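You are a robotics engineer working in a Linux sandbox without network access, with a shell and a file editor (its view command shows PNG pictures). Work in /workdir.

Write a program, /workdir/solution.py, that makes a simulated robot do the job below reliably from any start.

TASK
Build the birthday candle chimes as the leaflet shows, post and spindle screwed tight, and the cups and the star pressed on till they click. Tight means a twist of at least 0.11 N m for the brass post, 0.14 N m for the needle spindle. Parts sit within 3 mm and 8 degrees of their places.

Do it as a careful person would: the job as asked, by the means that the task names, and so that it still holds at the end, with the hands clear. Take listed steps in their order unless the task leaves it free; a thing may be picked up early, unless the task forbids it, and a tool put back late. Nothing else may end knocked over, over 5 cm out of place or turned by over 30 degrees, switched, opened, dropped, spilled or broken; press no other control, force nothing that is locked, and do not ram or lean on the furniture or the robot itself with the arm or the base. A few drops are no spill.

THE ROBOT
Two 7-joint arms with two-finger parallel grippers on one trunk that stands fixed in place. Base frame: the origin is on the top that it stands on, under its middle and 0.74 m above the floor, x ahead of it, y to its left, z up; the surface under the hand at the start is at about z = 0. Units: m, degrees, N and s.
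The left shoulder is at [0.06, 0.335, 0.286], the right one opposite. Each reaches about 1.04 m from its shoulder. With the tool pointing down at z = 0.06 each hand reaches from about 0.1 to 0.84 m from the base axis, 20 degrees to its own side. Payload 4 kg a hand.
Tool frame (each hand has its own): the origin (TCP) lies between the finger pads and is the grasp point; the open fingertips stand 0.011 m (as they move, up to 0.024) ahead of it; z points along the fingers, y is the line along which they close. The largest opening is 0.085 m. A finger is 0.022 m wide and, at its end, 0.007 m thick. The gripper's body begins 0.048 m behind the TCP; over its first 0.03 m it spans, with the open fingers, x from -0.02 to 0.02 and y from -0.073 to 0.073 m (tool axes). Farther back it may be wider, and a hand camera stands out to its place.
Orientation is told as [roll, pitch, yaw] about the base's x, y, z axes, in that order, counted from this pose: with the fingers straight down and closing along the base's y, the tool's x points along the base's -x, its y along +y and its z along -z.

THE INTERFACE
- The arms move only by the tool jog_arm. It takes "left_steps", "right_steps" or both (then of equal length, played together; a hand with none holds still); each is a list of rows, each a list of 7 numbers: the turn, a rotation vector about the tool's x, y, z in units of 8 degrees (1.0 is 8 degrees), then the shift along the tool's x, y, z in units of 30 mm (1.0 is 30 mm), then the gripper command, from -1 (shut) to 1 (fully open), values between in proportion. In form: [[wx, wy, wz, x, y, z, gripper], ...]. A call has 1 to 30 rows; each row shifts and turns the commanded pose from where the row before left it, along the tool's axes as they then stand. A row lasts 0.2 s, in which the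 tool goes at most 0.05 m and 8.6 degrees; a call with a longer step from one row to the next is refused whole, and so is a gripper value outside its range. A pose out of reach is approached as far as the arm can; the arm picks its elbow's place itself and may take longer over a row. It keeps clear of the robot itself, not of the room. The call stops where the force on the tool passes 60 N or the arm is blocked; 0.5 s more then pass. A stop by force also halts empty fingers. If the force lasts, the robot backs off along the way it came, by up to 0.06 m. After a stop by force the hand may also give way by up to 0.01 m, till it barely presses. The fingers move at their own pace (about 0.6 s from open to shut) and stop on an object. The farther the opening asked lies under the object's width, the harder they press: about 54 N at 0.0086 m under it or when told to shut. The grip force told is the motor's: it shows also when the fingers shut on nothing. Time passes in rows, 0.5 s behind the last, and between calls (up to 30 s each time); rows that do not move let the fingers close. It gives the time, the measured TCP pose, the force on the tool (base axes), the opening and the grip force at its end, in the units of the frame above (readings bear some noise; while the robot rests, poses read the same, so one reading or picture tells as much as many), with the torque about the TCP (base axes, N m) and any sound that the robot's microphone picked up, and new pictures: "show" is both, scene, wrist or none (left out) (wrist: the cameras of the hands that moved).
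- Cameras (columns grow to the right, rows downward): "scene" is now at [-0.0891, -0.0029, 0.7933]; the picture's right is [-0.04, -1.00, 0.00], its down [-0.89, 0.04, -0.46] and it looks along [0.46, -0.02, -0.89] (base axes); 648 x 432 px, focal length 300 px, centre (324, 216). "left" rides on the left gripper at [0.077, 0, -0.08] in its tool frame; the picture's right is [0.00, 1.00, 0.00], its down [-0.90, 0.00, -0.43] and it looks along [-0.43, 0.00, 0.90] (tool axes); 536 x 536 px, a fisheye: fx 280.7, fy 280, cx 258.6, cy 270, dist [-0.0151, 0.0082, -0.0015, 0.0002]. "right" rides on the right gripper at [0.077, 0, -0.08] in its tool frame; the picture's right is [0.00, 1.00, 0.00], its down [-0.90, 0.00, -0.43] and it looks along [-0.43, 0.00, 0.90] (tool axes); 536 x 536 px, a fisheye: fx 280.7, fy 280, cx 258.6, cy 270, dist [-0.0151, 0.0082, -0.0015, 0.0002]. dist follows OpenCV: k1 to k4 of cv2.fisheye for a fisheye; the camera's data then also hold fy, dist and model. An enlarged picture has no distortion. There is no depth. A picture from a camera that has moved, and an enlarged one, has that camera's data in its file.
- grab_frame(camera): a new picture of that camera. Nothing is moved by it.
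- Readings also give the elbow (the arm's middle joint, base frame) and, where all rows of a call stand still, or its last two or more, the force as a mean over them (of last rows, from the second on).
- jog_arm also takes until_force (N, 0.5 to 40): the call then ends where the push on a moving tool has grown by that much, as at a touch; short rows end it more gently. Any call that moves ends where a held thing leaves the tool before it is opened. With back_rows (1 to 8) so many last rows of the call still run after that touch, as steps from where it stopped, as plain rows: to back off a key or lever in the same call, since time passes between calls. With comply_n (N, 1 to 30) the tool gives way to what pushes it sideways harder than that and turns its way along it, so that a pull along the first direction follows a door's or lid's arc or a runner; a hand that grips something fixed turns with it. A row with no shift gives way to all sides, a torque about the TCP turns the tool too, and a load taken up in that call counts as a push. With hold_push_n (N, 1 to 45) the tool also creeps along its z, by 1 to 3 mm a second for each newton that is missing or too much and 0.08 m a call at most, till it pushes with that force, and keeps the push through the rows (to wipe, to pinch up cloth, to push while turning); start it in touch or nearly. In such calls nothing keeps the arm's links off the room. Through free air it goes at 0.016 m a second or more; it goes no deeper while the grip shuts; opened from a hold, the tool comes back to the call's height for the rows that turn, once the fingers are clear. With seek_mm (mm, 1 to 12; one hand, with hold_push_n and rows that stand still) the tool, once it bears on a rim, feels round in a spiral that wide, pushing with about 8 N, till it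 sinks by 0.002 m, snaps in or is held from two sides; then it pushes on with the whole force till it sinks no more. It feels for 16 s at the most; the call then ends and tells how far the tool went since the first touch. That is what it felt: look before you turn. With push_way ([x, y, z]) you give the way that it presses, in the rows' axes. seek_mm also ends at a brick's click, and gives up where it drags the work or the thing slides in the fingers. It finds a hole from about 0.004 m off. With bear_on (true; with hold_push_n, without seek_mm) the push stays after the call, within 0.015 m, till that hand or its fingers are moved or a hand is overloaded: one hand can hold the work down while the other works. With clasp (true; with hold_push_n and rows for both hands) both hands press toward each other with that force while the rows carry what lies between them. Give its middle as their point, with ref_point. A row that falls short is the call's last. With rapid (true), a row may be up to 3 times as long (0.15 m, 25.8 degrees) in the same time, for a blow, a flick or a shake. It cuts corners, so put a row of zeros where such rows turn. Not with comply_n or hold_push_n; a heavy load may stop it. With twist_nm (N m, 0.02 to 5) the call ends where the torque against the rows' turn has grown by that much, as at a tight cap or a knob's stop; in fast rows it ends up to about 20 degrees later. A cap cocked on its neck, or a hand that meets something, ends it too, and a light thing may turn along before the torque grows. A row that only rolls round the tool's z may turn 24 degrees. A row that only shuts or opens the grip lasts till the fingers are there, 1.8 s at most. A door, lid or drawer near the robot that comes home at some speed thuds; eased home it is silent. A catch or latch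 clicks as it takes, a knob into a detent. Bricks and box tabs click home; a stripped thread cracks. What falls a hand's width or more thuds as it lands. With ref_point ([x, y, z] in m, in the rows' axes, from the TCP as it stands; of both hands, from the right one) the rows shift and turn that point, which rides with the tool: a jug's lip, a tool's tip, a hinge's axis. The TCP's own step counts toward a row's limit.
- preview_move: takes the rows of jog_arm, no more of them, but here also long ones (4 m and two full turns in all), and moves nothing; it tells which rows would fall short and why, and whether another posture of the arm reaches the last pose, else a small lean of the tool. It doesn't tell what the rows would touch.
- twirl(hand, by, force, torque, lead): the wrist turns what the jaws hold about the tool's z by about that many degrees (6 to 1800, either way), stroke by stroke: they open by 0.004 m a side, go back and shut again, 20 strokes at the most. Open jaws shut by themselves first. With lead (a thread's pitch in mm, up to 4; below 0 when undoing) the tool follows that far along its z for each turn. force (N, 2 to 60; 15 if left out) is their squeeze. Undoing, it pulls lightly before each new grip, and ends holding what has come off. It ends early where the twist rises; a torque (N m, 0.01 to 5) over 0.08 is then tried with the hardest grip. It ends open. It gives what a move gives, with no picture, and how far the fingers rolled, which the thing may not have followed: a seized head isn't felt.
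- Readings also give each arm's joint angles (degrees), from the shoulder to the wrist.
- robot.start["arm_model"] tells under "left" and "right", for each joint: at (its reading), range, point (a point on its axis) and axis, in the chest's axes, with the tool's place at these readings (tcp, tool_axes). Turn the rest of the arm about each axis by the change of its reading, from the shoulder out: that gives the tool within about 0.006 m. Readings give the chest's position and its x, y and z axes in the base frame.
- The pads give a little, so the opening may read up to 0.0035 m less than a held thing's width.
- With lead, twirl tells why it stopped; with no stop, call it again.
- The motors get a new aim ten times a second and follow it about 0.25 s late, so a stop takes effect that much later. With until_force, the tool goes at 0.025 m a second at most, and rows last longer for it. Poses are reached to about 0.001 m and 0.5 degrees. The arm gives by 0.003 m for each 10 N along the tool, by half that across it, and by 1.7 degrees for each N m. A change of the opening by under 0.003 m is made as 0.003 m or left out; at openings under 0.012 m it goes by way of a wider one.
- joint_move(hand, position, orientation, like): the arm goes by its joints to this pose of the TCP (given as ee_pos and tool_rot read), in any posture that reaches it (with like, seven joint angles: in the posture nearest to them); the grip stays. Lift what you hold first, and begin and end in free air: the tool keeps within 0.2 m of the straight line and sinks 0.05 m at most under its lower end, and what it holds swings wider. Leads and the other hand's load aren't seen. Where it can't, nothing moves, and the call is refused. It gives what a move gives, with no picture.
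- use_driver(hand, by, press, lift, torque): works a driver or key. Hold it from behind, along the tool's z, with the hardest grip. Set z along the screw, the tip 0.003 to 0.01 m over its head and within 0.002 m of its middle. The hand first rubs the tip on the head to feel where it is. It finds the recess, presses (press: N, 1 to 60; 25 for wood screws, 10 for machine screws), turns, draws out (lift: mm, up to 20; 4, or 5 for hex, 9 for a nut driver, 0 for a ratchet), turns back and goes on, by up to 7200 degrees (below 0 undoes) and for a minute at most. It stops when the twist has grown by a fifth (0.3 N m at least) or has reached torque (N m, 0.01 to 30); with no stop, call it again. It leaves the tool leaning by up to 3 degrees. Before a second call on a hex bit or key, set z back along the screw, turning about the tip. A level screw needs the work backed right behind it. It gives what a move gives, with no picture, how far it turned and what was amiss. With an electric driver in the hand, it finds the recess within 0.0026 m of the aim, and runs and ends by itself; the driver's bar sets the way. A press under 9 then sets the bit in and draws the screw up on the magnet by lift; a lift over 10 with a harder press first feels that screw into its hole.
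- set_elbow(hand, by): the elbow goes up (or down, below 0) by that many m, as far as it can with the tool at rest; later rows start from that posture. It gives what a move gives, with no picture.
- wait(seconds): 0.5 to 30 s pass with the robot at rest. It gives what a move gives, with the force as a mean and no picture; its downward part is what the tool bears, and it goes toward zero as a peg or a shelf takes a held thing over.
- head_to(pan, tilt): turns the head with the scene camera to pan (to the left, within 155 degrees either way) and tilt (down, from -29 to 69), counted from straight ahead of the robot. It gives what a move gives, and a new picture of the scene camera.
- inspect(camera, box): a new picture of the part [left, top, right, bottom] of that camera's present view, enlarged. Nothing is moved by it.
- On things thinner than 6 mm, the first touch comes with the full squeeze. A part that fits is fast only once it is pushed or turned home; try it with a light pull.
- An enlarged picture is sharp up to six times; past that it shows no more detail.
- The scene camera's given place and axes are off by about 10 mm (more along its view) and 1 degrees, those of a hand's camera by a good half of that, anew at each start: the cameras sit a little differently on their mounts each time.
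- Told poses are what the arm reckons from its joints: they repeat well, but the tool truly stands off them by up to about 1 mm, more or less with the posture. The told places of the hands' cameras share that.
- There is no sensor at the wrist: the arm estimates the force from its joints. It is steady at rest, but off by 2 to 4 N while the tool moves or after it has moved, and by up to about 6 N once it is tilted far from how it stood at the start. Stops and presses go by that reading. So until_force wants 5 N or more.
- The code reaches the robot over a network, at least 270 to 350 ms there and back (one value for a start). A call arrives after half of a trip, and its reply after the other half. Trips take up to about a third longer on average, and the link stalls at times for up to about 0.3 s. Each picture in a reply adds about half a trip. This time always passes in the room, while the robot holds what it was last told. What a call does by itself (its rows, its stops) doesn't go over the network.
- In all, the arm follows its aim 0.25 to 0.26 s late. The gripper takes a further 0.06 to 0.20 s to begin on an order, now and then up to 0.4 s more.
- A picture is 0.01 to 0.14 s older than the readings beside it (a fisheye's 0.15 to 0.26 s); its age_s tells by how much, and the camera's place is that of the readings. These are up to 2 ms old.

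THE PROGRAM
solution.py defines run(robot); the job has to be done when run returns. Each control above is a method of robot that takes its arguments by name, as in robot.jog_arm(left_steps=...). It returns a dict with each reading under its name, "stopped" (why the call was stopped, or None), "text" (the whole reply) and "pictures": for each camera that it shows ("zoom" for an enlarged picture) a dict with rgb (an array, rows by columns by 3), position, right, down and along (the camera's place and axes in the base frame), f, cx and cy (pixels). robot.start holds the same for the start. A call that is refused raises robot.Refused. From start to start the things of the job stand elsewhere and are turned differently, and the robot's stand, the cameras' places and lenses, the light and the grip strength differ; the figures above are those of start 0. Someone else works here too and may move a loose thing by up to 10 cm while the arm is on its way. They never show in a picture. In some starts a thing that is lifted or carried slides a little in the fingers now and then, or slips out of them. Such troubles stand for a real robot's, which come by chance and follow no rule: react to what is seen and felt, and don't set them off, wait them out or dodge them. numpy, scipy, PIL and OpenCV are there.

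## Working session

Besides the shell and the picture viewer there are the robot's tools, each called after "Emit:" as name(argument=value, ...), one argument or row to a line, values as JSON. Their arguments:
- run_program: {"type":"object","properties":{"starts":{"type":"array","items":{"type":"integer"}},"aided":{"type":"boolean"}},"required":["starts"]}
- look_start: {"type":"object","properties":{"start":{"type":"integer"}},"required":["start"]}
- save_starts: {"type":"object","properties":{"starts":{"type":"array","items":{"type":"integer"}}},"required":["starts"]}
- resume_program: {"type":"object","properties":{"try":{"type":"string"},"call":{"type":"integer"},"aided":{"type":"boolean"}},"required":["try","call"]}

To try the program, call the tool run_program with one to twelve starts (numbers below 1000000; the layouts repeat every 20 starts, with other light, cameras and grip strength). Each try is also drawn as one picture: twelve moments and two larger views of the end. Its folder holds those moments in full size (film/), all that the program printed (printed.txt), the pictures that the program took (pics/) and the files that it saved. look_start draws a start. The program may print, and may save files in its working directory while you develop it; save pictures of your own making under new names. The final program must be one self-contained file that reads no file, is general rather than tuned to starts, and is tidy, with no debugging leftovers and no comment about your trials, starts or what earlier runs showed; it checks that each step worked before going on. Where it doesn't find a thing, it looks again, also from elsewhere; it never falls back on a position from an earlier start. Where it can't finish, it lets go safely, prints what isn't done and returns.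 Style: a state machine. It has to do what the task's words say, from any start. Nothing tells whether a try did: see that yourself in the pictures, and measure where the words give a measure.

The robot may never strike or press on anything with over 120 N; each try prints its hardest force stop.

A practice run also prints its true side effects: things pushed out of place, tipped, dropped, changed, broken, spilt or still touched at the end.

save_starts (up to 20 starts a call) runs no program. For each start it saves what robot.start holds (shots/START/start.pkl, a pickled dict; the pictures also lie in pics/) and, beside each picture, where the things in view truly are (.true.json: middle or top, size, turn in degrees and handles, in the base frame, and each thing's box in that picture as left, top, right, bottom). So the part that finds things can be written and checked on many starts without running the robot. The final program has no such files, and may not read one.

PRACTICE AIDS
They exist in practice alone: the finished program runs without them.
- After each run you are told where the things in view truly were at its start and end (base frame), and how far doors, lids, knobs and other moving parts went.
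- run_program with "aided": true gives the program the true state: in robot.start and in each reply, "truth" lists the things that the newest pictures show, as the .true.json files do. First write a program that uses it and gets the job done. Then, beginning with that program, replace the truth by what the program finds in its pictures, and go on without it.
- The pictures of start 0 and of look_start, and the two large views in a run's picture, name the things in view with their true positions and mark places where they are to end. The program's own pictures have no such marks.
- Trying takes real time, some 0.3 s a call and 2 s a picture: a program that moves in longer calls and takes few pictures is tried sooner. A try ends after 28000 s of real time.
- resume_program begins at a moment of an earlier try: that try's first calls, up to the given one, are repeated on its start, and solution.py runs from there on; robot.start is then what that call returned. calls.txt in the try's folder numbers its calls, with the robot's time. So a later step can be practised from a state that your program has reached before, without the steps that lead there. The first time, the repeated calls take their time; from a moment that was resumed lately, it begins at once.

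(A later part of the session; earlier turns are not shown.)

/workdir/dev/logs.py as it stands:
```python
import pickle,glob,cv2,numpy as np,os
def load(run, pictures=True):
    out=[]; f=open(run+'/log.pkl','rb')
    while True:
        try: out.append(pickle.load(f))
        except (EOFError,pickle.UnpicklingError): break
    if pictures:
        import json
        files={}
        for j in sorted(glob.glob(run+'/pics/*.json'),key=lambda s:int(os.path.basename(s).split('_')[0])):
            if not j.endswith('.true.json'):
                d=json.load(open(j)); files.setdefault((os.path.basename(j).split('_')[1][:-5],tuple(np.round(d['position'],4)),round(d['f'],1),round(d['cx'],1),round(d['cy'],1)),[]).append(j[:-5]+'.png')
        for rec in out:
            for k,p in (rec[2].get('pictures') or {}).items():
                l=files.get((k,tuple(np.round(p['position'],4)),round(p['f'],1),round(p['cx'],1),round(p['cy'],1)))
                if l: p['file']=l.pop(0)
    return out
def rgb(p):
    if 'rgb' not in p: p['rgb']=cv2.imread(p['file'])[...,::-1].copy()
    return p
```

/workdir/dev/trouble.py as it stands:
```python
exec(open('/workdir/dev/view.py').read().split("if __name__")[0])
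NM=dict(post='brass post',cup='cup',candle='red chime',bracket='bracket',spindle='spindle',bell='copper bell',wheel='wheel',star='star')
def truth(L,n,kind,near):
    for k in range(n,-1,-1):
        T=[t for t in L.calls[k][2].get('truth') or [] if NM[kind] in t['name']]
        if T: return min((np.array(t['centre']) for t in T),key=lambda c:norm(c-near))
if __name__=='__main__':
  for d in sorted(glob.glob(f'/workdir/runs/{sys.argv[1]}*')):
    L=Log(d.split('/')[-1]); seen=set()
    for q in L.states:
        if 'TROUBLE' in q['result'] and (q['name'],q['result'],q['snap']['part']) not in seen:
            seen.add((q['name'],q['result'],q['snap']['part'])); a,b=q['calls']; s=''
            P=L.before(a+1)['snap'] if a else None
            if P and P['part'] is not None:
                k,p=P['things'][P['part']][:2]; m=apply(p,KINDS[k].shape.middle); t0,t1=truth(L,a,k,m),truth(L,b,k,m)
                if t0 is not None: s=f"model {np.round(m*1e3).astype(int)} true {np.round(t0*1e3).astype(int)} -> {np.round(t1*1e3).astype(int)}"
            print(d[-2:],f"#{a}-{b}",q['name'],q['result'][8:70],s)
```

Emit:
run_program(
  starts=[22,24,29,30,32,35,36,37,39,20,21,23],
  aided=true,
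)

```text
start 22: the program ran to its end; ended at 1636 s after 824 calls; force stops 1, the hardest at 60 N; side effects: none; picture: runs/022_start22/film.png
truly, at the start (base frame, m): blue chime base middle [0.219, -0.095, 0.019], turned -86.0 degrees; red chime candle middle [0.317, 0.223, 0.051], turned -96.0 degrees; red chime candle middle [0.31, 0.163, 0.051], turned -96.0 degrees; red chime candle middle [0.304, 0.104, 0.051], turned -96.0 degrees; red chime candle middle [0.297, 0.044, 0.051], turned -96.0 degrees; steel bell bracket middle [0.206, -0.344, 0.039], turned -94.0 degrees; copper bell middle [0.117, -0.255, 0.01], turned -47.0 degrees; copper bell middle [0.139, -0.501, 0.01], turned 93.0 degrees; brass vane wheel middle [0.313, -0.471, 0.065], turned -94.0 degrees; brass candle cup middle [0.208, 0.321, 0.017], turned -61.0 degrees; brass candle cup middle [0.362, 0.141, 0.017], turned -92.0 degrees; brass candle cup middle [0.426, 0.146, 0.017], turned -23.0 degrees; brass candle cup middle [0.137, 0.097, 0.017], turned 0.0 degrees; brass post middle [0.294, -0.305, 0.061], turned -94.0 degrees; needle spindle middle [0.415, -0.465, 0.015], turned 34.0 degrees; yellow star middle [0.444, -0.068, 0.006], turned 131.0 degrees
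truly, at the end (base frame, m): blue chime base middle [0.217, -0.097, 0.019], turned -92.0 degrees; red chime candle middle [0.176, -0.053, 0.071], turned -144.0 degrees; red chime candle middle [0.258, -0.141, 0.071], turned -127.0 degrees; red chime candle middle [0.261, -0.056, 0.071], turned -113.0 degrees; red chime candle middle [0.173, -0.138, 0.071], turned -113.0 degrees; steel bell bracket middle [0.216, -0.097, 0.123], turned -92.0 degrees; copper bell middle [0.218, -0.053, 0.124], turned -18.0 degrees; copper bell middle [0.215, -0.14, 0.124], turned 76.0 degrees; brass vane wheel middle [0.216, -0.097, 0.175], turned 43.0 degrees; brass candle cup middle [0.173, -0.138, 0.03], turned -46.0 degrees; brass candle cup middle [0.26, -0.056, 0.03], turned -95.0 degrees; brass candle cup middle [0.257, -0.141, 0.03], turned -69.0 degrees; brass candle cup middle [0.176, -0.053, 0.03], turned 12.0 degrees; brass post middle [0.217, -0.097, 0.075], turned -51.0 degrees; needle spindle middle [0.217, -0.097, 0.158], turned 96.0 degrees; yellow star middle [0.216, -0.096, 0.238], turned 88.0 degrees
approach: the cup is no longer there
approach: the right hand did not get there: stopped in row 19 (right hand): the force on the tool passed its limit at 60 N (the readings are from after the stop); the commanded pose is now the measured one
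end 1636s pos1 cup4 can4 bra1 spi1 bel2 whe1 sta1

start 24: the program ran to its end; ended at 1368 s after 691 calls; force stops 0; side effects: none; picture: runs/022_start24/film.png
truly, at the start (base frame, m): blue chime base middle [0.177, 0.052, 0.019], turned -156.0 degrees; red chime candle middle [0.359, 0.39, 0.051], turned -90.0 degrees; red chime candle middle [0.359, 0.33, 0.051], turned -90.0 degrees; red chime candle middle [0.359, 0.27, 0.051], turned -90.0 degrees; red chime candle middle [0.359, 0.21, 0.051], turned -90.0 degrees; steel bell bracket middle [0.265, -0.16, 0.039], turned -87.0 degrees; copper bell middle [0.174, -0.361, 0.01], turned -22.0 degrees; copper bell middle [0.19, -0.187, 0.01], turned 82.0 degrees; brass vane wheel middle [0.448, -0.286, 0.053], turned -25.0 degrees; brass candle cup middle [0.369, 0.462, 0.017], turned -161.0 degrees; brass candle cup middle [0.417, 0.383, 0.017], turned 46.0 degrees; brass candle cup middle [0.418, 0.271, 0.017], turned -8.0 degrees; brass candle cup middle [0.209, 0.453, 0.017], turned -16.0 degrees; brass post middle [0.347, -0.111, 0.061], turned -87.0 degrees; needle spindle middle [0.471, 0.19, 0.008], turned 9.0 degrees; yellow star middle [0.394, -0.106, 0.018], turned 71.0 degrees
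truly, at the end (base frame, m): blue chime base middle [0.178, 0.057, 0.019], turned -155.0 degrees; red chime candle middle [0.157, 0.0, 0.071], turned 175.0 degrees; red chime candle middle [0.234, 0.036, 0.071], turned -170.0 degrees; red chime candle middle [0.121, 0.078, 0.071], turned -126.0 degrees; red chime candle middle [0.198, 0.113, 0.071], turned -150.0 degrees; steel bell bracket middle [0.178, 0.056, 0.123], turned -65.0 degrees; copper bell middle [0.197, 0.016, 0.124], turned 34.0 degrees; copper bell middle [0.159, 0.096, 0.124], turned 77.0 degrees; brass vane wheel middle [0.178, 0.057, 0.175], turned -65.0 degrees; brass candle cup middle [0.234, 0.036, 0.03], turned -31.0 degrees; brass candle cup middle [0.121, 0.077, 0.03], turned 58.0 degrees; brass candle cup middle [0.198, 0.113, 0.03], turned -74.0 degrees; brass candle cup middle [0.157, 0.0, 0.03], turned -53.0 degrees; brass post middle [0.178, 0.057, 0.075], turned -62.0 degrees; needle spindle middle [0.178, 0.057, 0.158], turned 58.0 degrees; yellow star middle [0.178, 0.056, 0.238], turned 115.0 degrees
end 1368s pos1 cup4 can4 bra1 spi1 bel2 whe1 sta1

start 29: the program ran to its end; ended at 1445 s after 732 calls; force stops 0; side effects: none; picture: runs/022_start29/film.png
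truly, at the start (base frame, m): blue chime base middle [0.194, 0.044, 0.019], turned 171.0 degrees; red chime candle middle [0.377, 0.369, 0.051], turned -92.0 degrees; red chime candle middle [0.374, 0.309, 0.051], turned -92.0 degrees; red chime candle middle [0.372, 0.249, 0.051], turned -92.0 degrees; red chime candle middle [0.37, 0.189, 0.051], turned -92.0 degrees; steel bell bracket middle [0.284, -0.156, 0.039], turned -96.0 degrees; copper bell middle [0.192, -0.159, 0.01], turned -33.0 degrees; copper bell middle [0.209, -0.323, 0.01], turned 40.0 degrees; brass vane wheel middle [0.385, -0.356, 0.053], turned 22.0 degrees; brass candle cup middle [0.173, 0.218, 0.017], turned 164.0 degrees; brass candle cup middle [0.378, 0.058, 0.017], turned -4.0 degrees; brass candle cup middle [0.202, 0.382, 0.017], turned 121.0 degrees; brass candle cup middle [0.37, 0.469, 0.017], turned 171.0 degrees; brass post middle [0.373, -0.12, 0.061], turned -96.0 degrees; needle spindle middle [0.402, -0.195, 0.02], turned -49.0 degrees; yellow star middle [0.411, -0.05, 0.006], turned 6.0 degrees
truly, at the end (base frame, m): blue chime base middle [0.193, 0.044, 0.019], turned 171.0 degrees; red chime candle middle [0.229, -0.005, 0.071], turned 170.0 degrees; red chime candle middle [0.145, 0.009, 0.071], turned -162.0 degrees; red chime candle middle [0.242, 0.078, 0.071], turned -147.0 degrees; red chime candle middle [0.159, 0.092, 0.071], turned -145.0 degrees; steel bell bracket middle [0.194, 0.043, 0.123], turned -99.0 degrees; copper bell middle [0.187, -0.001, 0.124], turned -42.0 degrees; copper bell middle [0.201, 0.086, 0.124], turned 76.0 degrees; brass vane wheel middle [0.193, 0.044, 0.175], turned 81.0 degrees; brass candle cup middle [0.145, 0.009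, 0.03], turned 139.0 degrees; brass candle cup middle [0.158, 0.092, 0.03], turned -45.0 degrees; brass candle cup middle [0.228, -0.005, 0.03], turned 36.0 degrees; brass candle cup middle [0.242, 0.079, 0.03], turned 89.0 degrees; brass post middle [0.193, 0.044, 0.075], turned -72.0 degrees; needle spindle middle [0.193, 0.044, 0.158], turned -52.0 degrees; yellow star middle [0.194, 0.043, 0.238], turned -100.0 degrees
pick: the post has left the fingers
pick: the wheel has left the fingers
end 1445s pos1 cup4 can4 bra1 spi1 bel2 whe1 sta1

start 30: the program ran to its end; ended at 1749 s after 846 calls; force stops 4, the hardest at 60 N; side effects: none; picture: runs/022_start30/film.png
truly, at the start (base frame, m): blue chime base middle [0.239, -0.099, 0.019], turned -94.0 degrees; red chime candle middle [0.306, 0.244, 0.051], turned -94.0 degrees; red chime candle middle [0.302, 0.185, 0.051], turned -94.0 degrees; red chime candle middle [0.298, 0.125, 0.051], turned -94.0 degrees; red chime candle middle [0.295, 0.065, 0.051], turned -94.0 degrees; steel bell bracket middle [0.186, -0.293, 0.039], turned -91.0 degrees; copper bell middle [0.37, -0.207, 0.01], turned -170.0 degrees; copper bell middle [0.428, -0.374, 0.01], turned 180.0 degrees; brass vane wheel middle [0.327, -0.478, 0.053], turned -13.0 degrees; brass candle cup middle [0.381, 0.063, 0.017], turned 151.0 degrees; brass candle cup middle [0.117, 0.095, 0.017], turned -23.0 degrees; brass candle cup middle [0.398, -0.116, 0.017], turned 44.0 degrees; brass candle cup middle [0.212, 0.338, 0.017], turned -138.0 degrees; brass post middle [0.272, -0.25, 0.061], turned -91.0 degrees; needle spindle middle [0.283, -0.323, 0.02], turned -6.0 degrees; yellow star middle [0.199, -0.532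, 0.006], turned -127.0 degrees
truly, at the end (base frame, m): blue chime base middle [0.236, -0.101, 0.019], turned -103.0 degrees; red chime candle middle [0.287, -0.069, 0.071], turned -137.0 degrees; red chime candle middle [0.185, -0.133, 0.071], turned -138.0 degrees; red chime candle middle [0.204, -0.05, 0.071], turned -121.0 degrees; red chime candle middle [0.268, -0.151, 0.071], turned -122.0 degrees; steel bell bracket middle [0.236, -0.1, 0.123], turned -103.0 degrees; copper bell middle [0.227, -0.144, 0.124], turned -147.0 degrees; copper bell middle [0.245, -0.057, 0.124], turned -132.0 degrees; brass vane wheel middle [0.237, -0.101, 0.175], turned -148.0 degrees; brass candle cup middle [0.268, -0.151, 0.03], turned 151.0 degrees; brass candle cup middle [0.205, -0.05, 0.03], turned -66.0 degrees; brass candle cup middle [0.287, -0.069, 0.03], turned 89.0 degrees; brass candle cup middle [0.185, -0.132, 0.03], turned -46.0 degrees; brass post middle [0.236, -0.101, 0.075], turned -89.0 degrees; needle spindle middle [0.236, -0.101, 0.158], turned -10.0 degrees; yellow star middle [0.236, -0.102, 0.238], turned 77.0 degrees
approach: the right hand did not get there: stopped in row 18 (right hand): the force on the tool passed its limit at 60 N (the readings are from after the stop); the commanded pose is now the measured one
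pick: the bell has left the fingers
approach: the left hand did not get there: stopped in row 17 (left hand): the force on the tool passed its limit at 60 N (the readings are from after the stop); the commanded pose is now the measured one
approach: the left hand did not get there: stopped in row 18 (left hand): the force on the tool passed its limit at 60 N (the readings are from after the stop); the commanded pose is now the measured one
approach: the left hand did not get there: stopped in row 18 (left hand): the force on the tool passed its limit at 60 N (the readings are from after the stop); the commanded pose is now the measured one
end 1749s pos1 cup4 can4 bra1 spi1 bel2 whe1 sta1

start 32: the program ran to its end; ended at 1359 s after 702 calls; force stops 0; side effects: none; picture: runs/022_start32/film.png
truly, at the start (base frame, m): blue chime base middle [0.335, -0.044, 0.019], turned -89.0 degrees; red chime candle middle [0.407, 0.291, 0.051], turned -89.0 degrees; red chime candle middle [0.408, 0.232, 0.051], turned -89.0 degrees; red chime candle middle [0.41, 0.172, 0.051], turned -89.0 degrees; red chime candle middle [0.411, 0.112, 0.051], turned -89.0 degrees; steel bell bracket middle [0.268, -0.263, 0.039], turned -88.0 degrees; copper bell middle [0.185, -0.279, 0.01], turned 159.0 degrees; copper bell middle [0.455, -0.177, 0.017], turned -148.0 degrees; brass vane wheel middle [0.454, -0.418, 0.053], turned -73.0 degrees; brass candle cup middle [0.224, 0.372, 0.017], turned -164.0 degrees; brass candle cup middle [0.188, 0.063, 0.017], turned -73.0 degrees; brass candle cup middle [0.173, 0.173, 0.017], turned 180.0 degrees; brass candle cup middle [0.215, 0.244, 0.017], turned -53.0 degrees; brass post middle [0.351, -0.215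, 0.061], turned -88.0 degrees; needle spindle middle [0.191, -0.095, 0.008], turned 168.0 degrees; yellow star middle [0.187, -0.434, 0.006], turned -141.0 degrees
truly, at the end (base frame, m): blue chime base middle [0.333, -0.047, 0.019], turned -90.0 degrees; red chime candle middle [0.29, -0.005, 0.071], turned -133.0 degrees; red chime candle middle [0.375, -0.004, 0.071], turned -119.0 degrees; red chime candle middle [0.376, -0.09, 0.071], turned -103.0 degrees; red chime candle middle [0.291, -0.089, 0.071], turned -103.0 degrees; steel bell bracket middle [0.333, -0.046, 0.123], turned -90.0 degrees; copper bell middle [0.334, -0.002, 0.124], turned -171.0 degrees; copper bell middle [0.333, -0.09, 0.124], turned -146.0 degrees; brass vane wheel middle [0.333, -0.047, 0.175], turned 90.0 degrees; brass candle cup middle [0.376, -0.089, 0.03], turned -165.0 degrees; brass candle cup middle [0.375, -0.004, 0.03], turned -103.0 degrees; brass candle cup middle [0.291, -0.004, 0.03], turned 167.0 degrees; brass candle cup middle [0.291, -0.089, 0.03], turned -99.0 degrees; brass post middle [0.333, -0.047, 0.075], turned -73.0 degrees; needle spindle middle [0.333, -0.047, 0.158], turned 20.0 degrees; yellow star middle [0.334, -0.046, 0.238], turned 90.0 degrees
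end 1358s pos1 cup4 can4 bra1 spi1 bel2 whe1 sta1

start 35: the program ran to its end; ended at 1334 s after 699 calls; force stops 0; side effects: none; picture: runs/022_start35/film.png
truly, at the start (base frame, m): blue chime base middle [0.253, 0.027, 0.019], turned -92.0 degrees; red chime candle middle [0.359, 0.39, 0.051], turned -90.0 degrees; red chime candle middle [0.359, 0.33, 0.051], turned -90.0 degrees; red chime candle middle [0.359, 0.27, 0.051], turned -90.0 degrees; red chime candle middle [0.359, 0.21, 0.051], turned -90.0 degrees; steel bell bracket middle [0.287, -0.18, 0.039], turned -95.0 degrees; copper bell middle [0.188, -0.224, 0.01], turned -72.0 degrees; copper bell middle [0.339, -0.243, 0.022], turned -28.0 degrees; brass vane wheel middle [0.401, -0.372, 0.053], turned -46.0 degrees; brass candle cup middle [0.392, 0.15, 0.017], turned 42.0 degrees; brass candle cup middle [0.342, 0.473, 0.017], turned 117.0 degrees; brass candle cup middle [0.218, 0.308, 0.017], turned -164.0 degrees; brass candle cup middle [0.251, 0.467, 0.017], turned -160.0 degrees; brass post middle [0.376, -0.142, 0.061], turned -95.0 degrees; needle spindle middle [0.444, 0.038, 0.008], turned 64.0 degrees; yellow star middle [0.268, -0.399, 0.011], turned 17.0 degrees
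truly, at the end (base frame, m): blue chime base middle [0.252, 0.026, 0.019], turned -93.0 degrees; red chime candle middle [0.208, -0.015, 0.071], turned 177.0 degrees; red chime candle middle [0.296, 0.066, 0.071], turned -152.0 degrees; red chime candle middle [0.212, 0.07, 0.071], turned -151.0 degrees; red chime candle middle [0.292, -0.019, 0.071], turned -137.0 degrees; steel bell bracket middle [0.252, 0.026, 0.123], turned -93.0 degrees; copper bell middle [0.254, 0.07, 0.124], turned -58.0 degrees; copper bell middle [0.249, -0.018, 0.124], turned -2.0 degrees; brass vane wheel middle [0.252, 0.026, 0.175], turned -93.0 degrees; brass candle cup middle [0.211, 0.07, 0.03], turned -5.0 degrees; brass candle cup middle [0.208, -0.014, 0.03], turned 10.0 degrees; brass candle cup middle [0.292, -0.018, 0.03], turned 165.0 degrees; brass candle cup middle [0.296, 0.067, 0.03], turned -130.0 degrees; brass post middle [0.252, 0.026, 0.075], turned -68.0 degrees; needle spindle middle [0.252, 0.026, 0.158], turned -43.0 degrees; yellow star middle [0.253, 0.027, 0.238], turned -93.0 degrees
set_down: the star has left the fingers
end 1334s pos1 cup4 can4 bra1 spi1 bel2 whe1 sta1

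start 36: the program ran to its end; ended at 1313 s after 687 calls; force stops 0; side effects: none; picture: runs/022_start36/film.png
truly, at the start (base frame, m): blue chime base middle [0.27, 0.038, 0.019], turned 84.0 degrees; red chime candle middle [0.359, 0.39, 0.051], turned -90.0 degrees; red chime candle middle [0.359, 0.33, 0.051], turned -90.0 degrees; red chime candle middle [0.359, 0.27, 0.051], turned -90.0 degrees; red chime candle middle [0.359, 0.21, 0.051], turned -90.0 degrees; steel bell bracket middle [0.259, -0.15, 0.039], turned -90.0 degrees; copper bell middle [0.435, -0.089, 0.022], turned -64.0 degrees; copper bell middle [0.331, -0.382, 0.01], turned 155.0 degrees; brass vane wheel middle [0.374, -0.27, 0.065], turned -90.0 degrees; brass candle cup middle [0.409, 0.438, 0.017], turned 135.0 degrees; brass candle cup middle [0.429, 0.343, 0.017], turned -71.0 degrees; brass candle cup middle [0.45, 0.008, 0.017], turned 131.0 degrees; brass candle cup middle [0.196, 0.367, 0.017], turned -46.0 degrees; brass post middle [0.344, -0.105, 0.061], turned -90.0 degrees; needle spindle middle [0.181, -0.284, 0.008], turned -70.0 degrees; yellow star middle [0.208, -0.34, 0.009], turned 52.0 degrees
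truly, at the end (base frame, m): blue chime base middle [0.269, 0.039, 0.019], turned 83.0 degrees; red chime candle middle [0.306, -0.008, 0.071], turned -172.0 degrees; red chime candle middle [0.317, 0.076, 0.071], turned -143.0 degrees; red chime candle middle [0.233, 0.087, 0.071], turned -143.0 degrees; red chime candle middle [0.222, 0.002, 0.071], turned -127.0 degrees; steel bell bracket middle [0.269, 0.04, 0.123], turned -97.0 degrees; copper bell middle [0.264, -0.004, 0.124], turned -41.0 degrees; copper bell middle [0.275, 0.083, 0.124], turned -138.0 degrees; brass vane wheel middle [0.269, 0.039, 0.175], turned -97.0 degrees; brass candle cup middle [0.222, 0.002, 0.03], turned 83.0 degrees; brass candle cup middle [0.317, 0.076, 0.03], turned -138.0 degrees; brass candle cup middle [0.233, 0.087, 0.03], turned 111.0 degrees; brass candle cup middle [0.306, -0.008, 0.03], turned -145.0 degrees; brass post middle [0.269, 0.039, 0.075], turned -83.0 degrees; needle spindle middle [0.269, 0.039, 0.158], turned -4.0 degrees; yellow star middle [0.269, 0.04, 0.238], turned 83.0 degrees
end 1312s pos1 cup4 can4 bra1 spi1 bel2 whe1 sta1

start 37: the program ran to its end; ended at 1429 s after 720 calls; force stops 0; side effects: none; picture: runs/022_start37/film.png
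truly, at the start (base frame, m): blue chime base middle [0.282, -0.17, 0.019], turned -84.0 degrees; red chime candle middle [0.203, 0.179, 0.051], turned -68.0 degrees; red chime candle middle [0.226, 0.123, 0.051], turned -68.0 degrees; red chime candle middle [0.249, 0.068, 0.051], turned -68.0 degrees; red chime candle middle [0.272, 0.012, 0.051], turned -68.0 degrees; steel bell bracket middle [0.256, -0.368, 0.039], turned -89.0 degrees; copper bell middle [0.173, -0.405, 0.01], turned 150.0 degrees; copper bell middle [0.273, -0.609, 0.01], turned 32.0 degrees; brass vane wheel middle [0.392, -0.546, 0.053], turned 172.0 degrees; brass candle cup middle [0.424, 0.156, 0.017], turned -98.0 degrees; brass candle cup middle [0.337, 0.283, 0.017], turned -89.0 degrees; brass candle cup middle [0.435, 0.084, 0.017], turned 120.0 degrees; brass candle cup middle [0.455, -0.039, 0.017], turned -144.0 degrees; brass post middle [0.34, -0.322, 0.061], turned -89.0 degrees; needle spindle middle [0.447, -0.283, 0.015], turned 26.0 degrees; yellow star middle [0.209, -0.327, 0.01], turned 175.0 degrees
truly, at the end (base frame, m): blue chime base middle [0.281, -0.169, 0.019], turned -87.0 degrees; red chime candle middle [0.241, -0.213, 0.071], turned -80.0 degrees; red chime candle middle [0.236, -0.129, 0.071], turned -97.0 degrees; red chime candle middle [0.325, -0.209, 0.071], turned -109.0 degrees; red chime candle middle [0.321, -0.124, 0.071], turned -96.0 degrees; steel bell bracket middle [0.281, -0.169, 0.123], turned -87.0 degrees; copper bell middle [0.278, -0.126, 0.124], turned -72.0 degrees; copper bell middle [0.284, -0.213, 0.124], turned 110.0 degrees; brass vane wheel middle [0.281, -0.169, 0.175], turned 179.0 degrees; brass candle cup middle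 [0.236, -0.129, 0.03], turned -95.0 degrees; brass candle cup middle [0.241, -0.214, 0.03], turned 154.0 degrees; brass candle cup middle [0.325, -0.209, 0.03], turned 108.0 degrees; brass candle cup middle [0.321, -0.125, 0.03], turned -158.0 degrees; brass post middle [0.281, -0.169, 0.075], turned -72.0 degrees; needle spindle middle [0.281, -0.169, 0.158], turned -63.0 degrees; yellow star middle [0.28, -0.17, 0.238], turned -87.0 degrees
set_down: the star has left the fingers
end 1429s pos1 cup4 can4 bra1 spi1 bel2 whe1 sta1

start 39: the program ran to its end; ended at 1448 s after 743 calls; force stops 0; side effects: none; picture: runs/022_start39/film.png
truly, at the start (base frame, m): blue chime base middle [0.351, -0.063, 0.019], turned -84.0 degrees; red chime candle middle [0.412, 0.311, 0.051], turned -99.0 degrees; red chime candle middle [0.403, 0.252, 0.051], turned -99.0 degrees; red chime candle middle [0.393, 0.193, 0.051], turned -99.0 degrees; red chime candle middle [0.384, 0.134, 0.051], turned -99.0 degrees; steel bell bracket middle [0.271, -0.277, 0.039], turned -88.0 degrees; copper bell middle [0.171, -0.192, 0.01], turned -114.0 degrees; copper bell middle [0.444, -0.289, 0.022], turned -44.0 degrees; brass vane wheel middle [0.409, -0.453, 0.053], turned 79.0 degrees; brass candle cup middle [0.452, 0.222, 0.015], turned -134.0 degrees; brass candle cup middle [0.218, 0.346, 0.017], turned -97.0 degrees; brass candle cup middle [0.269, 0.238, 0.015], turned 178.0 degrees; brass candle cup middle [0.287, 0.1, 0.015], turned 171.0 degrees; brass post middle [0.355, -0.23, 0.061], turned -88.0 degrees; needle spindle middle [0.216, 0.0, 0.008], turned -85.0 degrees; yellow star middle [0.181, -0.353, 0.006], turned -118.0 degrees
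truly, at the end (base frame, m): blue chime base middle [0.348, -0.063, 0.019], turned -85.0 degrees; red chime candle middle [0.386, -0.017, 0.071], turned -139.0 degrees; red chime candle middle [0.302, -0.024, 0.071], turned -139.0 degrees; red chime candle middle [0.394, -0.102, 0.071], turned -154.0 degrees; red chime candle middle [0.309, -0.109, 0.071], turned -139.0 degrees; steel bell bracket middle [0.348, -0.063, 0.123], turned -84.0 degrees; copper bell middle [0.344, -0.019, 0.124], turned -67.0 degrees; copper bell middle [0.352, -0.107, 0.124], turned -10.0 degrees; brass vane wheel middle [0.348, -0.063, 0.175], turned -174.0 degrees; brass candle cup middle [0.309, -0.109, 0.03], turned -101.0 degrees; brass candle cup middle [0.394, -0.101, 0.03], turned -121.0 degrees; brass candle cup middle [0.302, -0.024, 0.03], turned -122.0 degrees; brass candle cup middle [0.387, -0.017, 0.03], turned -57.0 degrees; brass post middle [0.348, -0.063, 0.075], turned -68.0 degrees; needle spindle middle [0.348, -0.063, 0.158], turned 145.0 degrees; yellow star middle [0.349, -0.062, 0.238], turned 96.0 degrees
approach: the bell is no longer there
end 1448s pos1 cup4 can4 bra1 spi1 bel2 whe1 sta1

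start 20: the program ran to its end; ended at 1358 s after 714 calls; force stops 0; side effects: none; picture: runs/022_start20/film.png
truly, at the start (base frame, m): blue chime base middle [0.216, 0.05, 0.019], turned 171.0 degrees; red chime candle middle [0.358, 0.387, 0.051], turned -88.0 degrees; red chime candle middle [0.361, 0.327, 0.051], turned -88.0 degrees; red chime candle middle [0.363, 0.267, 0.051], turned -88.0 degrees; red chime candle middle [0.365, 0.207, 0.051], turned -88.0 degrees; steel bell bracket middle [0.256, -0.177, 0.039], turned -97.0 degrees; copper bell middle [0.468, -0.134, 0.016], turned 99.0 degrees; copper bell middle [0.199, -0.207, 0.016], turned 64.0 degrees; brass vane wheel middle [0.416, -0.301, 0.053], turned -91.0 degrees; brass candle cup middle [0.197, 0.421, 0.017], turned 106.0 degrees; brass candle cup middle [0.348, 0.437, 0.015], turned -27.0 degrees; brass candle cup middle [0.182, 0.217, 0.017], turned 95.0 degrees; brass candle cup middle [0.441, 0.328, 0.017], turned -118.0 degrees; brass post middle [0.346, -0.143, 0.061], turned -97.0 degrees; needle spindle middle [0.234, -0.419, 0.008], turned 11.0 degrees; yellow star middle [0.313, -0.151, 0.018], turned 92.0 degrees
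truly, at the end (base frame, m): blue chime base middle [0.216, 0.051, 0.019], turned 172.0 degrees; red chime candle middle [0.168, 0.015, 0.071], turned -170.0 degrees; red chime candle middle [0.252, 0.003, 0.071], turned -154.0 degrees; red chime candle middle [0.264, 0.086, 0.071], turned -126.0 degrees; red chime candle middle [0.18, 0.099, 0.071], turned -127.0 degrees; steel bell bracket middle [0.215, 0.05, 0.123], turned -96.0 degrees; copper bell middle [0.211, 0.007, 0.124], turned 165.0 degrees; copper bell middle [0.22, 0.094, 0.124], turned 133.0 degrees; brass vane wheel middle [0.216, 0.051, 0.175], turned -5.0 degrees; brass candle cup middle [0.264, 0.087, 0.03], turned 127.0 degrees; brass candle cup middle [0.168, 0.015, 0.03], turned -1.0 degrees; brass candle cup middle [0.252, 0.003, 0.03], turned 72.0 degrees; brass candle cup middle [0.18, 0.099, 0.03], turned -146.0 degrees; brass post middle [0.216, 0.051, 0.075], turned -89.0 degrees; needle spindle middle [0.216, 0.051, 0.158], turned 29.0 degrees; yellow star middle [0.217, 0.051, 0.238], turned -95.0 degrees
approach: the bell is no longer there
end 1357s pos1 cup4 can4 bra1 spi1 bel2 whe1 sta1

start 21: the program ran to its end; ended at 1443 s after 730 calls; force stops 0; side effects: none; picture: runs/022_start21/film.png
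truly, at the start (base frame, m): blue chime base middle [0.384, -0.153, 0.019], turned -97.0 degrees; red chime candle middle [0.318, 0.194, 0.051], turned -108.0 degrees; red chime candle middle [0.3, 0.137, 0.051], turned -108.0 degrees; red chime candle middle [0.281, 0.08, 0.051], turned -108.0 degrees; red chime candle middle [0.262, 0.023, 0.051], turned -108.0 degrees; steel bell bracket middle [0.25, -0.353, 0.039], turned -91.0 degrees; copper bell middle [0.25, -0.198, 0.01], turned -64.0 degrees; copper bell middle [0.413, -0.422, 0.022], turned 28.0 degrees; brass vane wheel middle [0.365, -0.531, 0.053], turned -17.0 degrees; brass candle cup middle [0.478, 0.099, 0.017], turned -126.0 degrees; brass candle cup middle [0.14, 0.068, 0.015], turned -120.0 degrees; brass candle cup middle [0.235, -0.046, 0.017], turned -103.0 degrees; brass candle cup middle [0.375, 0.229, 0.017], turned 147.0 degrees; brass post middle [0.336, -0.31, 0.061], turned -91.0 degrees; needle spindle middle [0.185, -0.224, 0.008], turned -82.0 degrees; yellow star middle [0.209, -0.277, 0.006], turned -60.0 degrees
truly, at the end (base frame, m): blue chime base middle [0.382, -0.153, 0.019], turned -100.0 degrees; red chime candle middle [0.333, -0.188, 0.071], turned -148.0 degrees; red chime candle middle [0.348, -0.104, 0.071], turned -133.0 degrees; red chime candle middle [0.417, -0.201, 0.071], turned -148.0 degrees; red chime candle middle [0.431, -0.118, 0.071], turned -148.0 degrees; steel bell bracket middle [0.382, -0.152, 0.123], turned -100.0 degrees; copper bell middle [0.375, -0.196, 0.124], turned -58.0 degrees; copper bell middle [0.39, -0.11, 0.124], turned 48.0 degrees; brass vane wheel middle [0.382, -0.153, 0.175], turned 80.0 degrees; brass candle cup middle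 [0.347, -0.104, 0.03], turned -135.0 degrees; brass candle cup middle [0.417, -0.202, 0.03], turned -179.0 degrees; brass candle cup middle [0.431, -0.118, 0.03], turned -142.0 degrees; brass candle cup middle [0.333, -0.188, 0.03], turned 110.0 degrees; brass post middle [0.382, -0.153, 0.075], turned -72.0 degrees; needle spindle middle [0.382, -0.153, 0.158], turned 109.0 degrees; yellow star middle [0.383, -0.152, 0.238], turned 81.0 degrees
pick: the star has left the fingers
end 1443s pos1 cup4 can4 bra1 spi1 bel2 whe1 sta1

start 23: the program ran to its end; ended at 1537 s after 787 calls; force stops 0; side effects: none; picture: runs/022_start23/film.png
truly, at the start (base frame, m): blue chime base middle [0.211, 0.054, 0.019], turned 87.0 degrees; red chime candle middle [0.33, 0.4, 0.051], turned -112.0 degrees; red chime candle middle [0.308, 0.344, 0.051], turned -112.0 degrees; red chime candle middle [0.286, 0.288, 0.051], turned -112.0 degrees; red chime candle middle [0.264, 0.233, 0.051], turned -112.0 degrees; steel bell bracket middle [0.267, -0.176, 0.039], turned -98.0 degrees; copper bell middle [0.224, -0.334, 0.022], turned 9.0 degrees; copper bell middle [0.417, -0.176, 0.022], turned -155.0 degrees; brass vane wheel middle [0.44, -0.333, 0.053], turned 98.0 degrees; brass candle cup middle [0.45, 0.141, 0.017], turned 121.0 degrees; brass candle cup middle [0.161, 0.332, 0.015], turned -101.0 degrees; brass candle cup middle [0.43, 0.304, 0.017], turned 169.0 degrees; brass candle cup middle [0.428, 0.396, 0.017], turned 89.0 degrees; brass post middle [0.358, -0.143, 0.061], turned -98.0 degrees; needle spindle middle [0.383, 0.117, 0.008], turned 77.0 degrees; yellow star middle [0.157, -0.297, 0.006], turned 162.0 degrees
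truly, at the end (base frame, m): blue chime base middle [0.211, 0.053, 0.019], turned 87.0 degrees; red chime candle middle [0.251, 0.008, 0.071], turned 155.0 degrees; red chime candle middle [0.17, 0.098, 0.071], turned 168.0 degrees; red chime candle middle [0.255, 0.094, 0.071], turned -175.0 degrees; red chime candle middle [0.166, 0.013, 0.071], turned -161.0 degrees; steel bell bracket middle [0.211, 0.053, 0.123], turned -93.0 degrees; copper bell middle [0.208, 0.01, 0.124], turned 50.0 degrees; copper bell middle [0.214, 0.098, 0.124], turned -97.0 degrees; brass vane wheel middle [0.211, 0.054, 0.175], turned -179.0 degrees; brass candle cup middle [0.166, 0.013, 0.03], turned 71.0 degrees; brass candle cup middle [0.255, 0.094, 0.03], turned -15.0 degrees; brass candle cup middle [0.17, 0.098, 0.03], turned -116.0 degrees; brass candle cup middle [0.251, 0.009, 0.03], turned 10.0 degrees; brass post middle [0.211, 0.053, 0.075], turned -71.0 degrees; needle spindle middle [0.211, 0.053, 0.158], turned -45.0 degrees; yellow star middle [0.212, 0.053, 0.238], turned -94.0 degrees
approach: the cup is no longer there
end 1537s pos1 cup4 can4 bra1 spi1 bel2 whe1 sta1
```

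```bash
cd /workdir; OMP_NUM_THREADS=1 python3 dev/trouble.py 022; cat dev/calls.py; grep -n "TROUBLE" -B3 -A3 runs/022_start22/trace.txt | cut -c1-170
```

```text
20 #598-602 approach the bell is no longer there model [ 467 -133   15] true [ 468 -134   16] -> [ 475 -164   10]
21 #647-650 pick the star has left the fingers model [ 209 -279    6] true [ 209 -277    6] -> [ 206 -271    6]
22 #148-152 approach the cup is no longer there model [136  97  17] true [137  97  17] -> [129 163  15]
22 #485-488 approach the right hand did not get there: stopped in row 19 (right han model [451 182   8] true [450 182   8] -> [450 182   8]
23 #194-198 approach the cup is no longer there model [430 304  17] true [430 304  17] -> [461 253  16]
29 #74-77 pick the post has left the fingers model [ 373 -120   61] true [ 373 -120   61] -> [ 373 -120   61]
29 #649-652 pick the wheel has left the fingers model [ 385 -356   54] true [ 385 -356   53] -> [ 383 -368   53]
30 #485-488 approach the right hand did not get there: stopped in row 18 (right han model [450 207   8] true [450 209   8] -> [450 209   8]
30 #611-614 pick the bell has left the fingers model [ 370 -206   11] true [ 370 -207   10] -> [ 365 -206   10]
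30 #735-738 approach the left hand did not get there: stopped in row 17 (left hand) model [ 450 -427    6] true [ 450 -428    6] -> [ 450 -428    6]
30 #756-758 approach the left hand did not get there: stopped in row 18 (left hand) model [ 450 -427    6] true [ 450 -428    6] -> [ 450 -428    6]
35 #643-646 set_down the star has left the fingers model [ 268 -399   41] true [ 267 -401   43] -> [437 -55   6]
37 #662-665 set_down the star has left the fingers model [ 205 -324   37] true [ 204 -323   36] -> [456  45   6]
39 #570-574 approach the bell is no longer there model [ 444 -289   23] true [ 444 -289   22] -> [ 357 -320   22]
"""calls.py RUN first last [t]"""
import sys,glob,re; sys.path.insert(0,'/workdir/dev')
from logs import load
import numpy as np
np.set_printoptions(suppress=True,linewidth=200)
def find(run): return glob.glob(f'/workdir/runs/{run}*')[0] if '_' not in run else glob.glob(f'/workdir/runs/*_start{run.split("_")[1]}')[-1] if run[0]=='_' else f'/workdir/runs/{run}'
def calls(run):
    out=[]
    for r in load(find(run),False):
        if r[0][0]!='#': out.append(r)
    return out
if __name__=='__main__':
    C=calls(sys.argv[1]); a,b=map(int,sys.argv[2:4])
    for n in range(a,min(b+1,len(C))):
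        name,args,r=C[n][:3]; h=args.get('hand') or args.get('camera') or ('left' if 'left_steps' in args else 'right')
        rows=np.array(args.get(h+'_steps',np.zeros((0,7)))); opts={k:(np.round(v,2).tolist()) for k,v in args.items() if not k.endswith('steps') and k not in('hand','camera','box','push_way')}
        s=f'{n} {name[:7]} {h[0]} '
        if len(rows): s+=f'{len(rows)}r d={np.round(rows[:,3:6].sum(0)*30,1).tolist()} w={np.round(rows[:,:3].sum(0)*8,1).tolist()} g{(rows[-1,6]+1)*42.5:.1f} '
        s+=str(opts or '').replace("'","")
        if h+'_ee_pos' in r: s+=f" t{r['time']:.0f} p={np.round(np.array(r[h+'_ee_pos'])*1e3,1).tolist()} r={r[h+'_tool_rot']} F={r[h+'_contact_force']} Tz={r[h+'_ft_torque'][2]} w{r[h+'_width']*1e3:.1f}/{r[h+'_finger_force']:.0f}"
        if r.get('stopped'): s+=' STOP '+r['stopped'][:70]
        if 'refused' in r: s+=' REFUSED '+r['refused'][:200]
        m=re.search('heard:.*',r.get('text','')); s+=' '+m.group(0)[:60] if m else ''
        if name=='preview_move': s+=r.get('text','')[:40 if 'every row' in r.get('text','') else 260].replace('\n',' ')
        print(s.replace(', ',' '))
        if len(sys.argv)>4: print('    ',' | '.join(l for l in r.get('text','').split('\n') if not re.match(r'(left|right|chest|head|time)',l))[:500])
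15-  275 #140 r choose   cup      cpu 0.0  -> FIND
16-  275 #140 r find     cup      cpu 2.7 cup0.64 cup0.71 cup0.71 cup0.71 cup0.71 cup0.71 cup0.71 -> PLAN
17-  287 #146 r plan     cup      cpu 4.0 cost 0.9 -> APPROACH
18:  287 #148 r approach cup      cpu 1.6 cup0.33 cup0.33 cup0.32 cup0.02 -> TROUBLE the cup is no longer there
19-  301 #152 r recover  cup      cpu 0.0  -> REVIEW
20-  306 #154 r review   cup      cpu 3.2 bas0.84 bas0.91 bas0.84 bas0.82 bas0.82 bas0.82 bas0.84 -> CHOOSE
21-  311 #157 l choose   cup      cpu 0.2  -> FIND
--
108-  901 #474 l choose   spindle  cpu 0.1  -> FIND
109-  914 #476 l find     spindle  cpu 2.5 spi0.31 spi0.34 spi0.32 spi0.29 spi0.55 spi0.54 spi0.50 -> PLAN
110-  921 #481 r plan     spindle  cpu 4.7 cost 4.0 -> APPROACH
111:  935 #485 r approach spindle  cpu 0.3  -> TROUBLE the right hand did not get there: stopped in row 19 (right hand): the force on the tool passed its limit at 60 N (t
112-  942 #488 r recover  spindle  cpu 0.1  -> REVIEW
113-  945 #490 r review   spindle  cpu 7.3 bas0.31 bas0.65 bas0.32 bas0.32 bas0.32 bas0.30 bas0.31 -> CHOOSE
114-  952 #493 l choose   spindle  cpu 0.2  -> FIND
```

```bash
cd /workdir; grep -n "TROUBLE" -B3 -A3 runs/022_start30/trace.txt | cut -c1-170
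```

```text
102-  908 #473 l choose   spindle  cpu 0.2  -> FIND
103-  921 #475 l find     spindle  cpu 2.5 spi0.35 spi0.50 spi0.50 spi0.50 spi0.52 spi0.48 spi0.47 -> PLAN
104-  929 #481 r plan     spindle  cpu 2.1 cost 4.0 -> APPROACH
105:  940 #485 r approach spindle  cpu 0.4  -> TROUBLE the right hand did not get there: stopped in row 18 (right hand): the force on the tool passed its limit at 60 N (t
106-  948 #488 r recover  spindle  cpu 0.1  -> REVIEW
107-  951 #490 r review   spindle  cpu 7.3 bas0.33 bas0.66 bas0.31 bas0.31 bas0.34 bas0.32 bas0.31 -> CHOOSE
108-  956 #493 l choose   spindle  cpu 0.1  -> FIND
--
121- 1231 #598 r find     bell     cpu 1.9 bel0.76 bel0.86 bel0.86 bel0.78 bel0.85 bel0.85 bel0.77 -> PLAN
122- 1242 #605 r plan     bell     cpu 1.9 cost 1.6 -> APPROACH
123- 1242 #607 r approach bell     cpu 1.0 bel0.75 bel0.73 bel0.56 bel0.76 -> PICK
124: 1252 #611 r pick     bell     cpu 0.0  -> TROUBLE the bell has left the fingers
125- 1261 #614 r recover  bell     cpu 0.1  -> REVIEW
126- 1264 #616 r review   bell     cpu 6.6 bas0.32 bas0.67 bas0.31 bas0.30 bas0.32 bas0.30 bas0.31 -> CHOOSE
127- 1268 #619 r choose   bell     cpu 0.0  -> FIND
--
158- 1471 #723 r choose   star     cpu 0.1  -> FIND
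159- 1485 #726 r find     star     cpu 2.8 sta0.66 sta0.84 sta0.84 sta0.73 sta0.84 sta0.84 sta0.73 -> PLAN
160- 1489 #731 l plan     star     cpu 2.9 cost 5.1 -> APPROACH
161: 1500 #735 l approach star     cpu 0.3  -> TROUBLE the left hand did not get there: stopped in row 17 (left hand): the force on the tool passed its limit at 60 N (the
162- 1507 #738 l recover  star     cpu 0.1  -> REVIEW
163- 1510 #740 l review   star     cpu 5.6 bas0.23 bas0.70 bas0.23 bas0.24 bas0.64 bas0.22 bas0.24 -> CHOOSE
164- 1517 #743 r choose   star     cpu 0.1  -> FIND
165- 1530 #746 r find     star     cpu 2.5 sta0.61 sta0.84 sta0.84 sta0.73 sta0.84 sta0.84 sta0.73 -> PLAN
166- 1534 #751 l plan     star     cpu 3.0 cost 6.1 -> APPROACH
167: 1545 #756 l approach star     cpu 0.3  -> TROUBLE the left hand did not get there: stopped in row 18 (left hand): the force on the tool passed its limit at 60 N (the
168- 1551 #758 l recover  star     cpu 0.1  -> REVIEW
169- 1554 #760 l review   star     cpu 5.6 bas0.24 bas0.65 bas0.23 bas0.25 bas0.60 bas0.23 bas0.24 -> CHOOSE
170- 1561 #763 r choose   star     cpu 0.2  -> FIND
171- 1575 #766 r find     star     cpu 2.7 sta0.63 sta0.83 sta0.83 sta0.73 sta0.84 sta0.84 sta0.73 -> PLAN
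172- 1580 #771 l plan     star     cpu 2.7 cost 5.1 -> APPROACH
173: 1590 #775 l approach star     cpu 0.4  -> TROUBLE the left hand did not get there: stopped in row 18 (left hand): the force on the tool passed its limit at 60 N (the
174- 1596 #777 l recover  star     cpu 0.1  -> REVIEW
175- 1599 #779 l review   star     cpu 6.3 bas0.24 bas0.69 bas0.22 bas0.23 bas0.63 bas0.22 bas0.23 -> CHOOSE
176- 1606 #782 r choose   star     cpu 0.1  -> FIND
```

```bash
cd /workdir; python3 dev/calls.py 022_start22 485 490 t; python3 dev/calls.py 022_start30 485 489; python3 dev/calls.py 022_start30 735 739;  python3 dev/calls.py 022_start30 756 759; python3 dev/calls.py 022_start30 775 778; sed -n 176,200p runs/022_start30/trace.txt | cut -c1-150; ls runs/022_start30 runs/022_start30/film
```

```text
485 preview r 12r d=[89.6 -534.2 315.1] w=[16.2 -56.8 31.9] g30.5 every row is in reach
     every row is in reach
486 jog_arm r 1r d=[0.0 0.0 0.0] w=[0.0 0.0 0.0] g31.0  t937 p=[240.1 -709.5 361.0] r=[0.0 -0.2 -179.9] F=[0.5 1.1 -0.2] Tz=0.03 w30.7/0
     
487 preview r 12r d=[-110.3 -795.9 51.2] w=[-9.1 35.6 28.8] g31.0 every row is in reach
     every row is in reach
488 jog_arm r 30r d=[44.6 -796.7 -171.0] w=[-9.1 35.6 28.8] g31.0  t942 p=[658.1 -276.9 360.4] r=[-5.1 25.5 155.1] F=[0.4 1.7 -0.1] Tz=-0.03 w30.7/0 STOP stopped in row 19 (right hand): the force on the tool passed its limit
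     stops so far: 1, the hardest at 60 N | stopped in row 19 (right hand): the force on the tool passed its limit at 60 N (the readings are from after the stop); the commanded pose is now the measured one
489 wait r {seconds: 1} t944 p=[657.1 -280.4 360.4] r=[-3.6 24.5 156.0] F=[-0.7 -0.2 -1.5] Tz=0.2 w30.7/0
     stops so far: 1, the hardest at 60 N
490 jog_arm r 2r d=[0.0 -0.0 0.0] w=[-0.0 -0.0 -0.0] g31.0  t945 p=[657.2 -280.5 360.2] r=[-3.6 24.5 156.0] F=[0.2 -0.5 -2.2] Tz=0.17 w30.7/0
     stops so far: 1, the hardest at 60 N
485 preview r 12r d=[67.3 -504.7 335.0] w=[21.3 -54.6 42.8] g30.7 every row is in reach
486 jog_arm r 1r d=[0.0 0.0 0.0] w=[0.0 0.0 0.0] g31.0  t942 p=[241.7 -710.0 359.1] r=[-0.1 0.0 -179.6] F=[-0.6 1.1 -0.1] Tz=0.03 w30.4/0
487 preview r 12r d=[34.5 -902.4 155.8] w=[-2.1 36.9 6.2] g31.0 every row is in reach
488 jog_arm r 30r d=[196.0 -903.2 -58.2] w=[-2.1 36.9 6.2] g31.0  t948 p=[656.2 -279.5 332.8] r=[-3.7 25.8 172.8] F=[-0.9 0.2 -2.6] Tz=-0.09 w30.4/0 STOP stopped in row 18 (right hand): the force on the tool passed its limit
489 wait r {seconds: 1} t949 p=[655.6 -282.4 333.1] r=[-3.0 24.7 173.0] F=[-0.3 0.5 -1.7] Tz=-0.02 w30.4/0
735 preview l 12r d=[-171.0 497.0 379.0] w=[-30.2 -37.5 -77.1] g32.2 every row is in reach
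736 jog_arm l 1r d=[0.0 0.0 0.0] w=[0.0 0.0 0.0] g32.6  t1502 p=[240.9 710.2 360.1] r=[0.0 -0.2 179.7] F=[0.1 0.2 1.0] Tz=0.05 w32.9/0
737 preview l 12r d=[328.3 1086.8 437.6] w=[-17.8 39.9 34.8] g32.6 every row is in reach
738 jog_arm l 30r d=[573.8 880.9 263.2] w=[-16.7 33.4 29.5] g32.6  t1507 p=[649.6 265.4 333.9] r=[11.6 25.6 169.3] F=[-2.0 1.7 2.0] Tz=0.02 w32.9/0 STOP stopped in row 17 (left hand): the force on the tool passed its limit 
739 wait r {seconds: 1} t1509 p=[239.7 -710.4 360.6] r=[0.1 -0.1 -179.8] F=[1.0 -0.3 -2.4] Tz=-0.04 w24.8/0
756 preview l 12r d=[374.8 543.0 400.5] w=[-41.2 32.5 103.0] g32.6 every row is in reach
757 preview l 12r d=[1301.5 -417.9 443.2] w=[16.6 8.2 215.5] g32.6 every row is in reach
758 jog_arm l 30r d=[971.4 -374.0 234.3] w=[14.2 13.0 183.1] g32.6  t1551 p=[654.6 241.6 328.7] r=[-19.2 7.5 69.6] F=[-2.7 1.4 2.4] Tz=0.04 w32.9/0 STOP stopped in row 18 (left hand): the force on the tool passed its limit 
759 wait r {seconds: 1} t1553 p=[238.7 -709.7 360.5] r=[0.1 0.2 179.9] F=[-0.3 -0.3 -0.8] Tz=-0.2 w24.8/0
775 preview l 12r d=[-173.2 495.9 379.2] w=[-30.0 -37.9 -77.1] g32.6 every row is in reach
776 preview l 12r d=[324.6 1087.3 440.2] w=[-18.1 39.5 34.8] g32.6 every row is in reach
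777 jog_arm l 30r d=[570.1 882.0 266.1] w=[-17.0 33.0 29.6] g32.6  t1596 p=[651.3 254.2 334.2] r=[12.1 27.0 169.0] F=[-1.4 0.3 2.8] Tz=0.03 w32.9/0 STOP stopped in row 18 (left hand): the force on the tool passed its limit 
778 wait r {seconds: 1} t1598 p=[240.8 -710.4 360.1] r=[0.0 0.0 -179.8] F=[-0.3 -1.4 -1.4] Tz=0.02 w24.8/0
 1606 #782 r choose   star     cpu 0.1  -> FIND
 1618 #784 r find     star     cpu 3.0 sta0.61 sta0.85 sta0.85 sta0.74 sta0.84 sta0.84 sta0.74 -> PLAN
 1622 #789 l plan     star     cpu 2.8 cost 6.1 -> APPROACH
 1640 #796 l approach star     cpu 1.3 sta0.53 sta0.54 sta0.42 sta0.82 -> PICK
 1651 #801 l pick     star     cpu 0.0  -> CARRY
 1659 #804 l carry    star     cpu 0.8 bas0.61 -> INSERT
 1666 #807 l insert   star     cpu 1.0 sta0.70 sta0.70 whe0.73 whe0.31 whe0.30 -> CHECK
 1679 #815 l check    star     cpu 0.6 sta0.72 sta0.72 sta0.72 -> CHOOSE
 1679 #816 l choose   star     cpu 0.0  -> PRESS
 1679 #816 l press    star     cpu 1.0 sta0.76 sta0.76 sta0.76 -> CHOOSE
 1715 #832 l choose   star     cpu 0.0  -> INSPECT
 1715 #832 l inspect  star     cpu 3.9 can0.62 can0.75 can0.86 can0.86 bel0.82 bel0.00 bel0.72 -> FINISH
 1741 #844 l finish   star     cpu 0.1  -> DONE
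runs/022_start30:
calls.txt
film
film.png
log.pkl
pics
printed.txt
solution.py
trace.txt

runs/022_start30/film:
00_0s.png
01_45s.png
02_95s.png
03_174s.png
04_275s.png
05_393s.png
06_610s.png
07_847s.png
08_1047s.png
09_1229s.png
10_1517s.png
11_1749s.png
```

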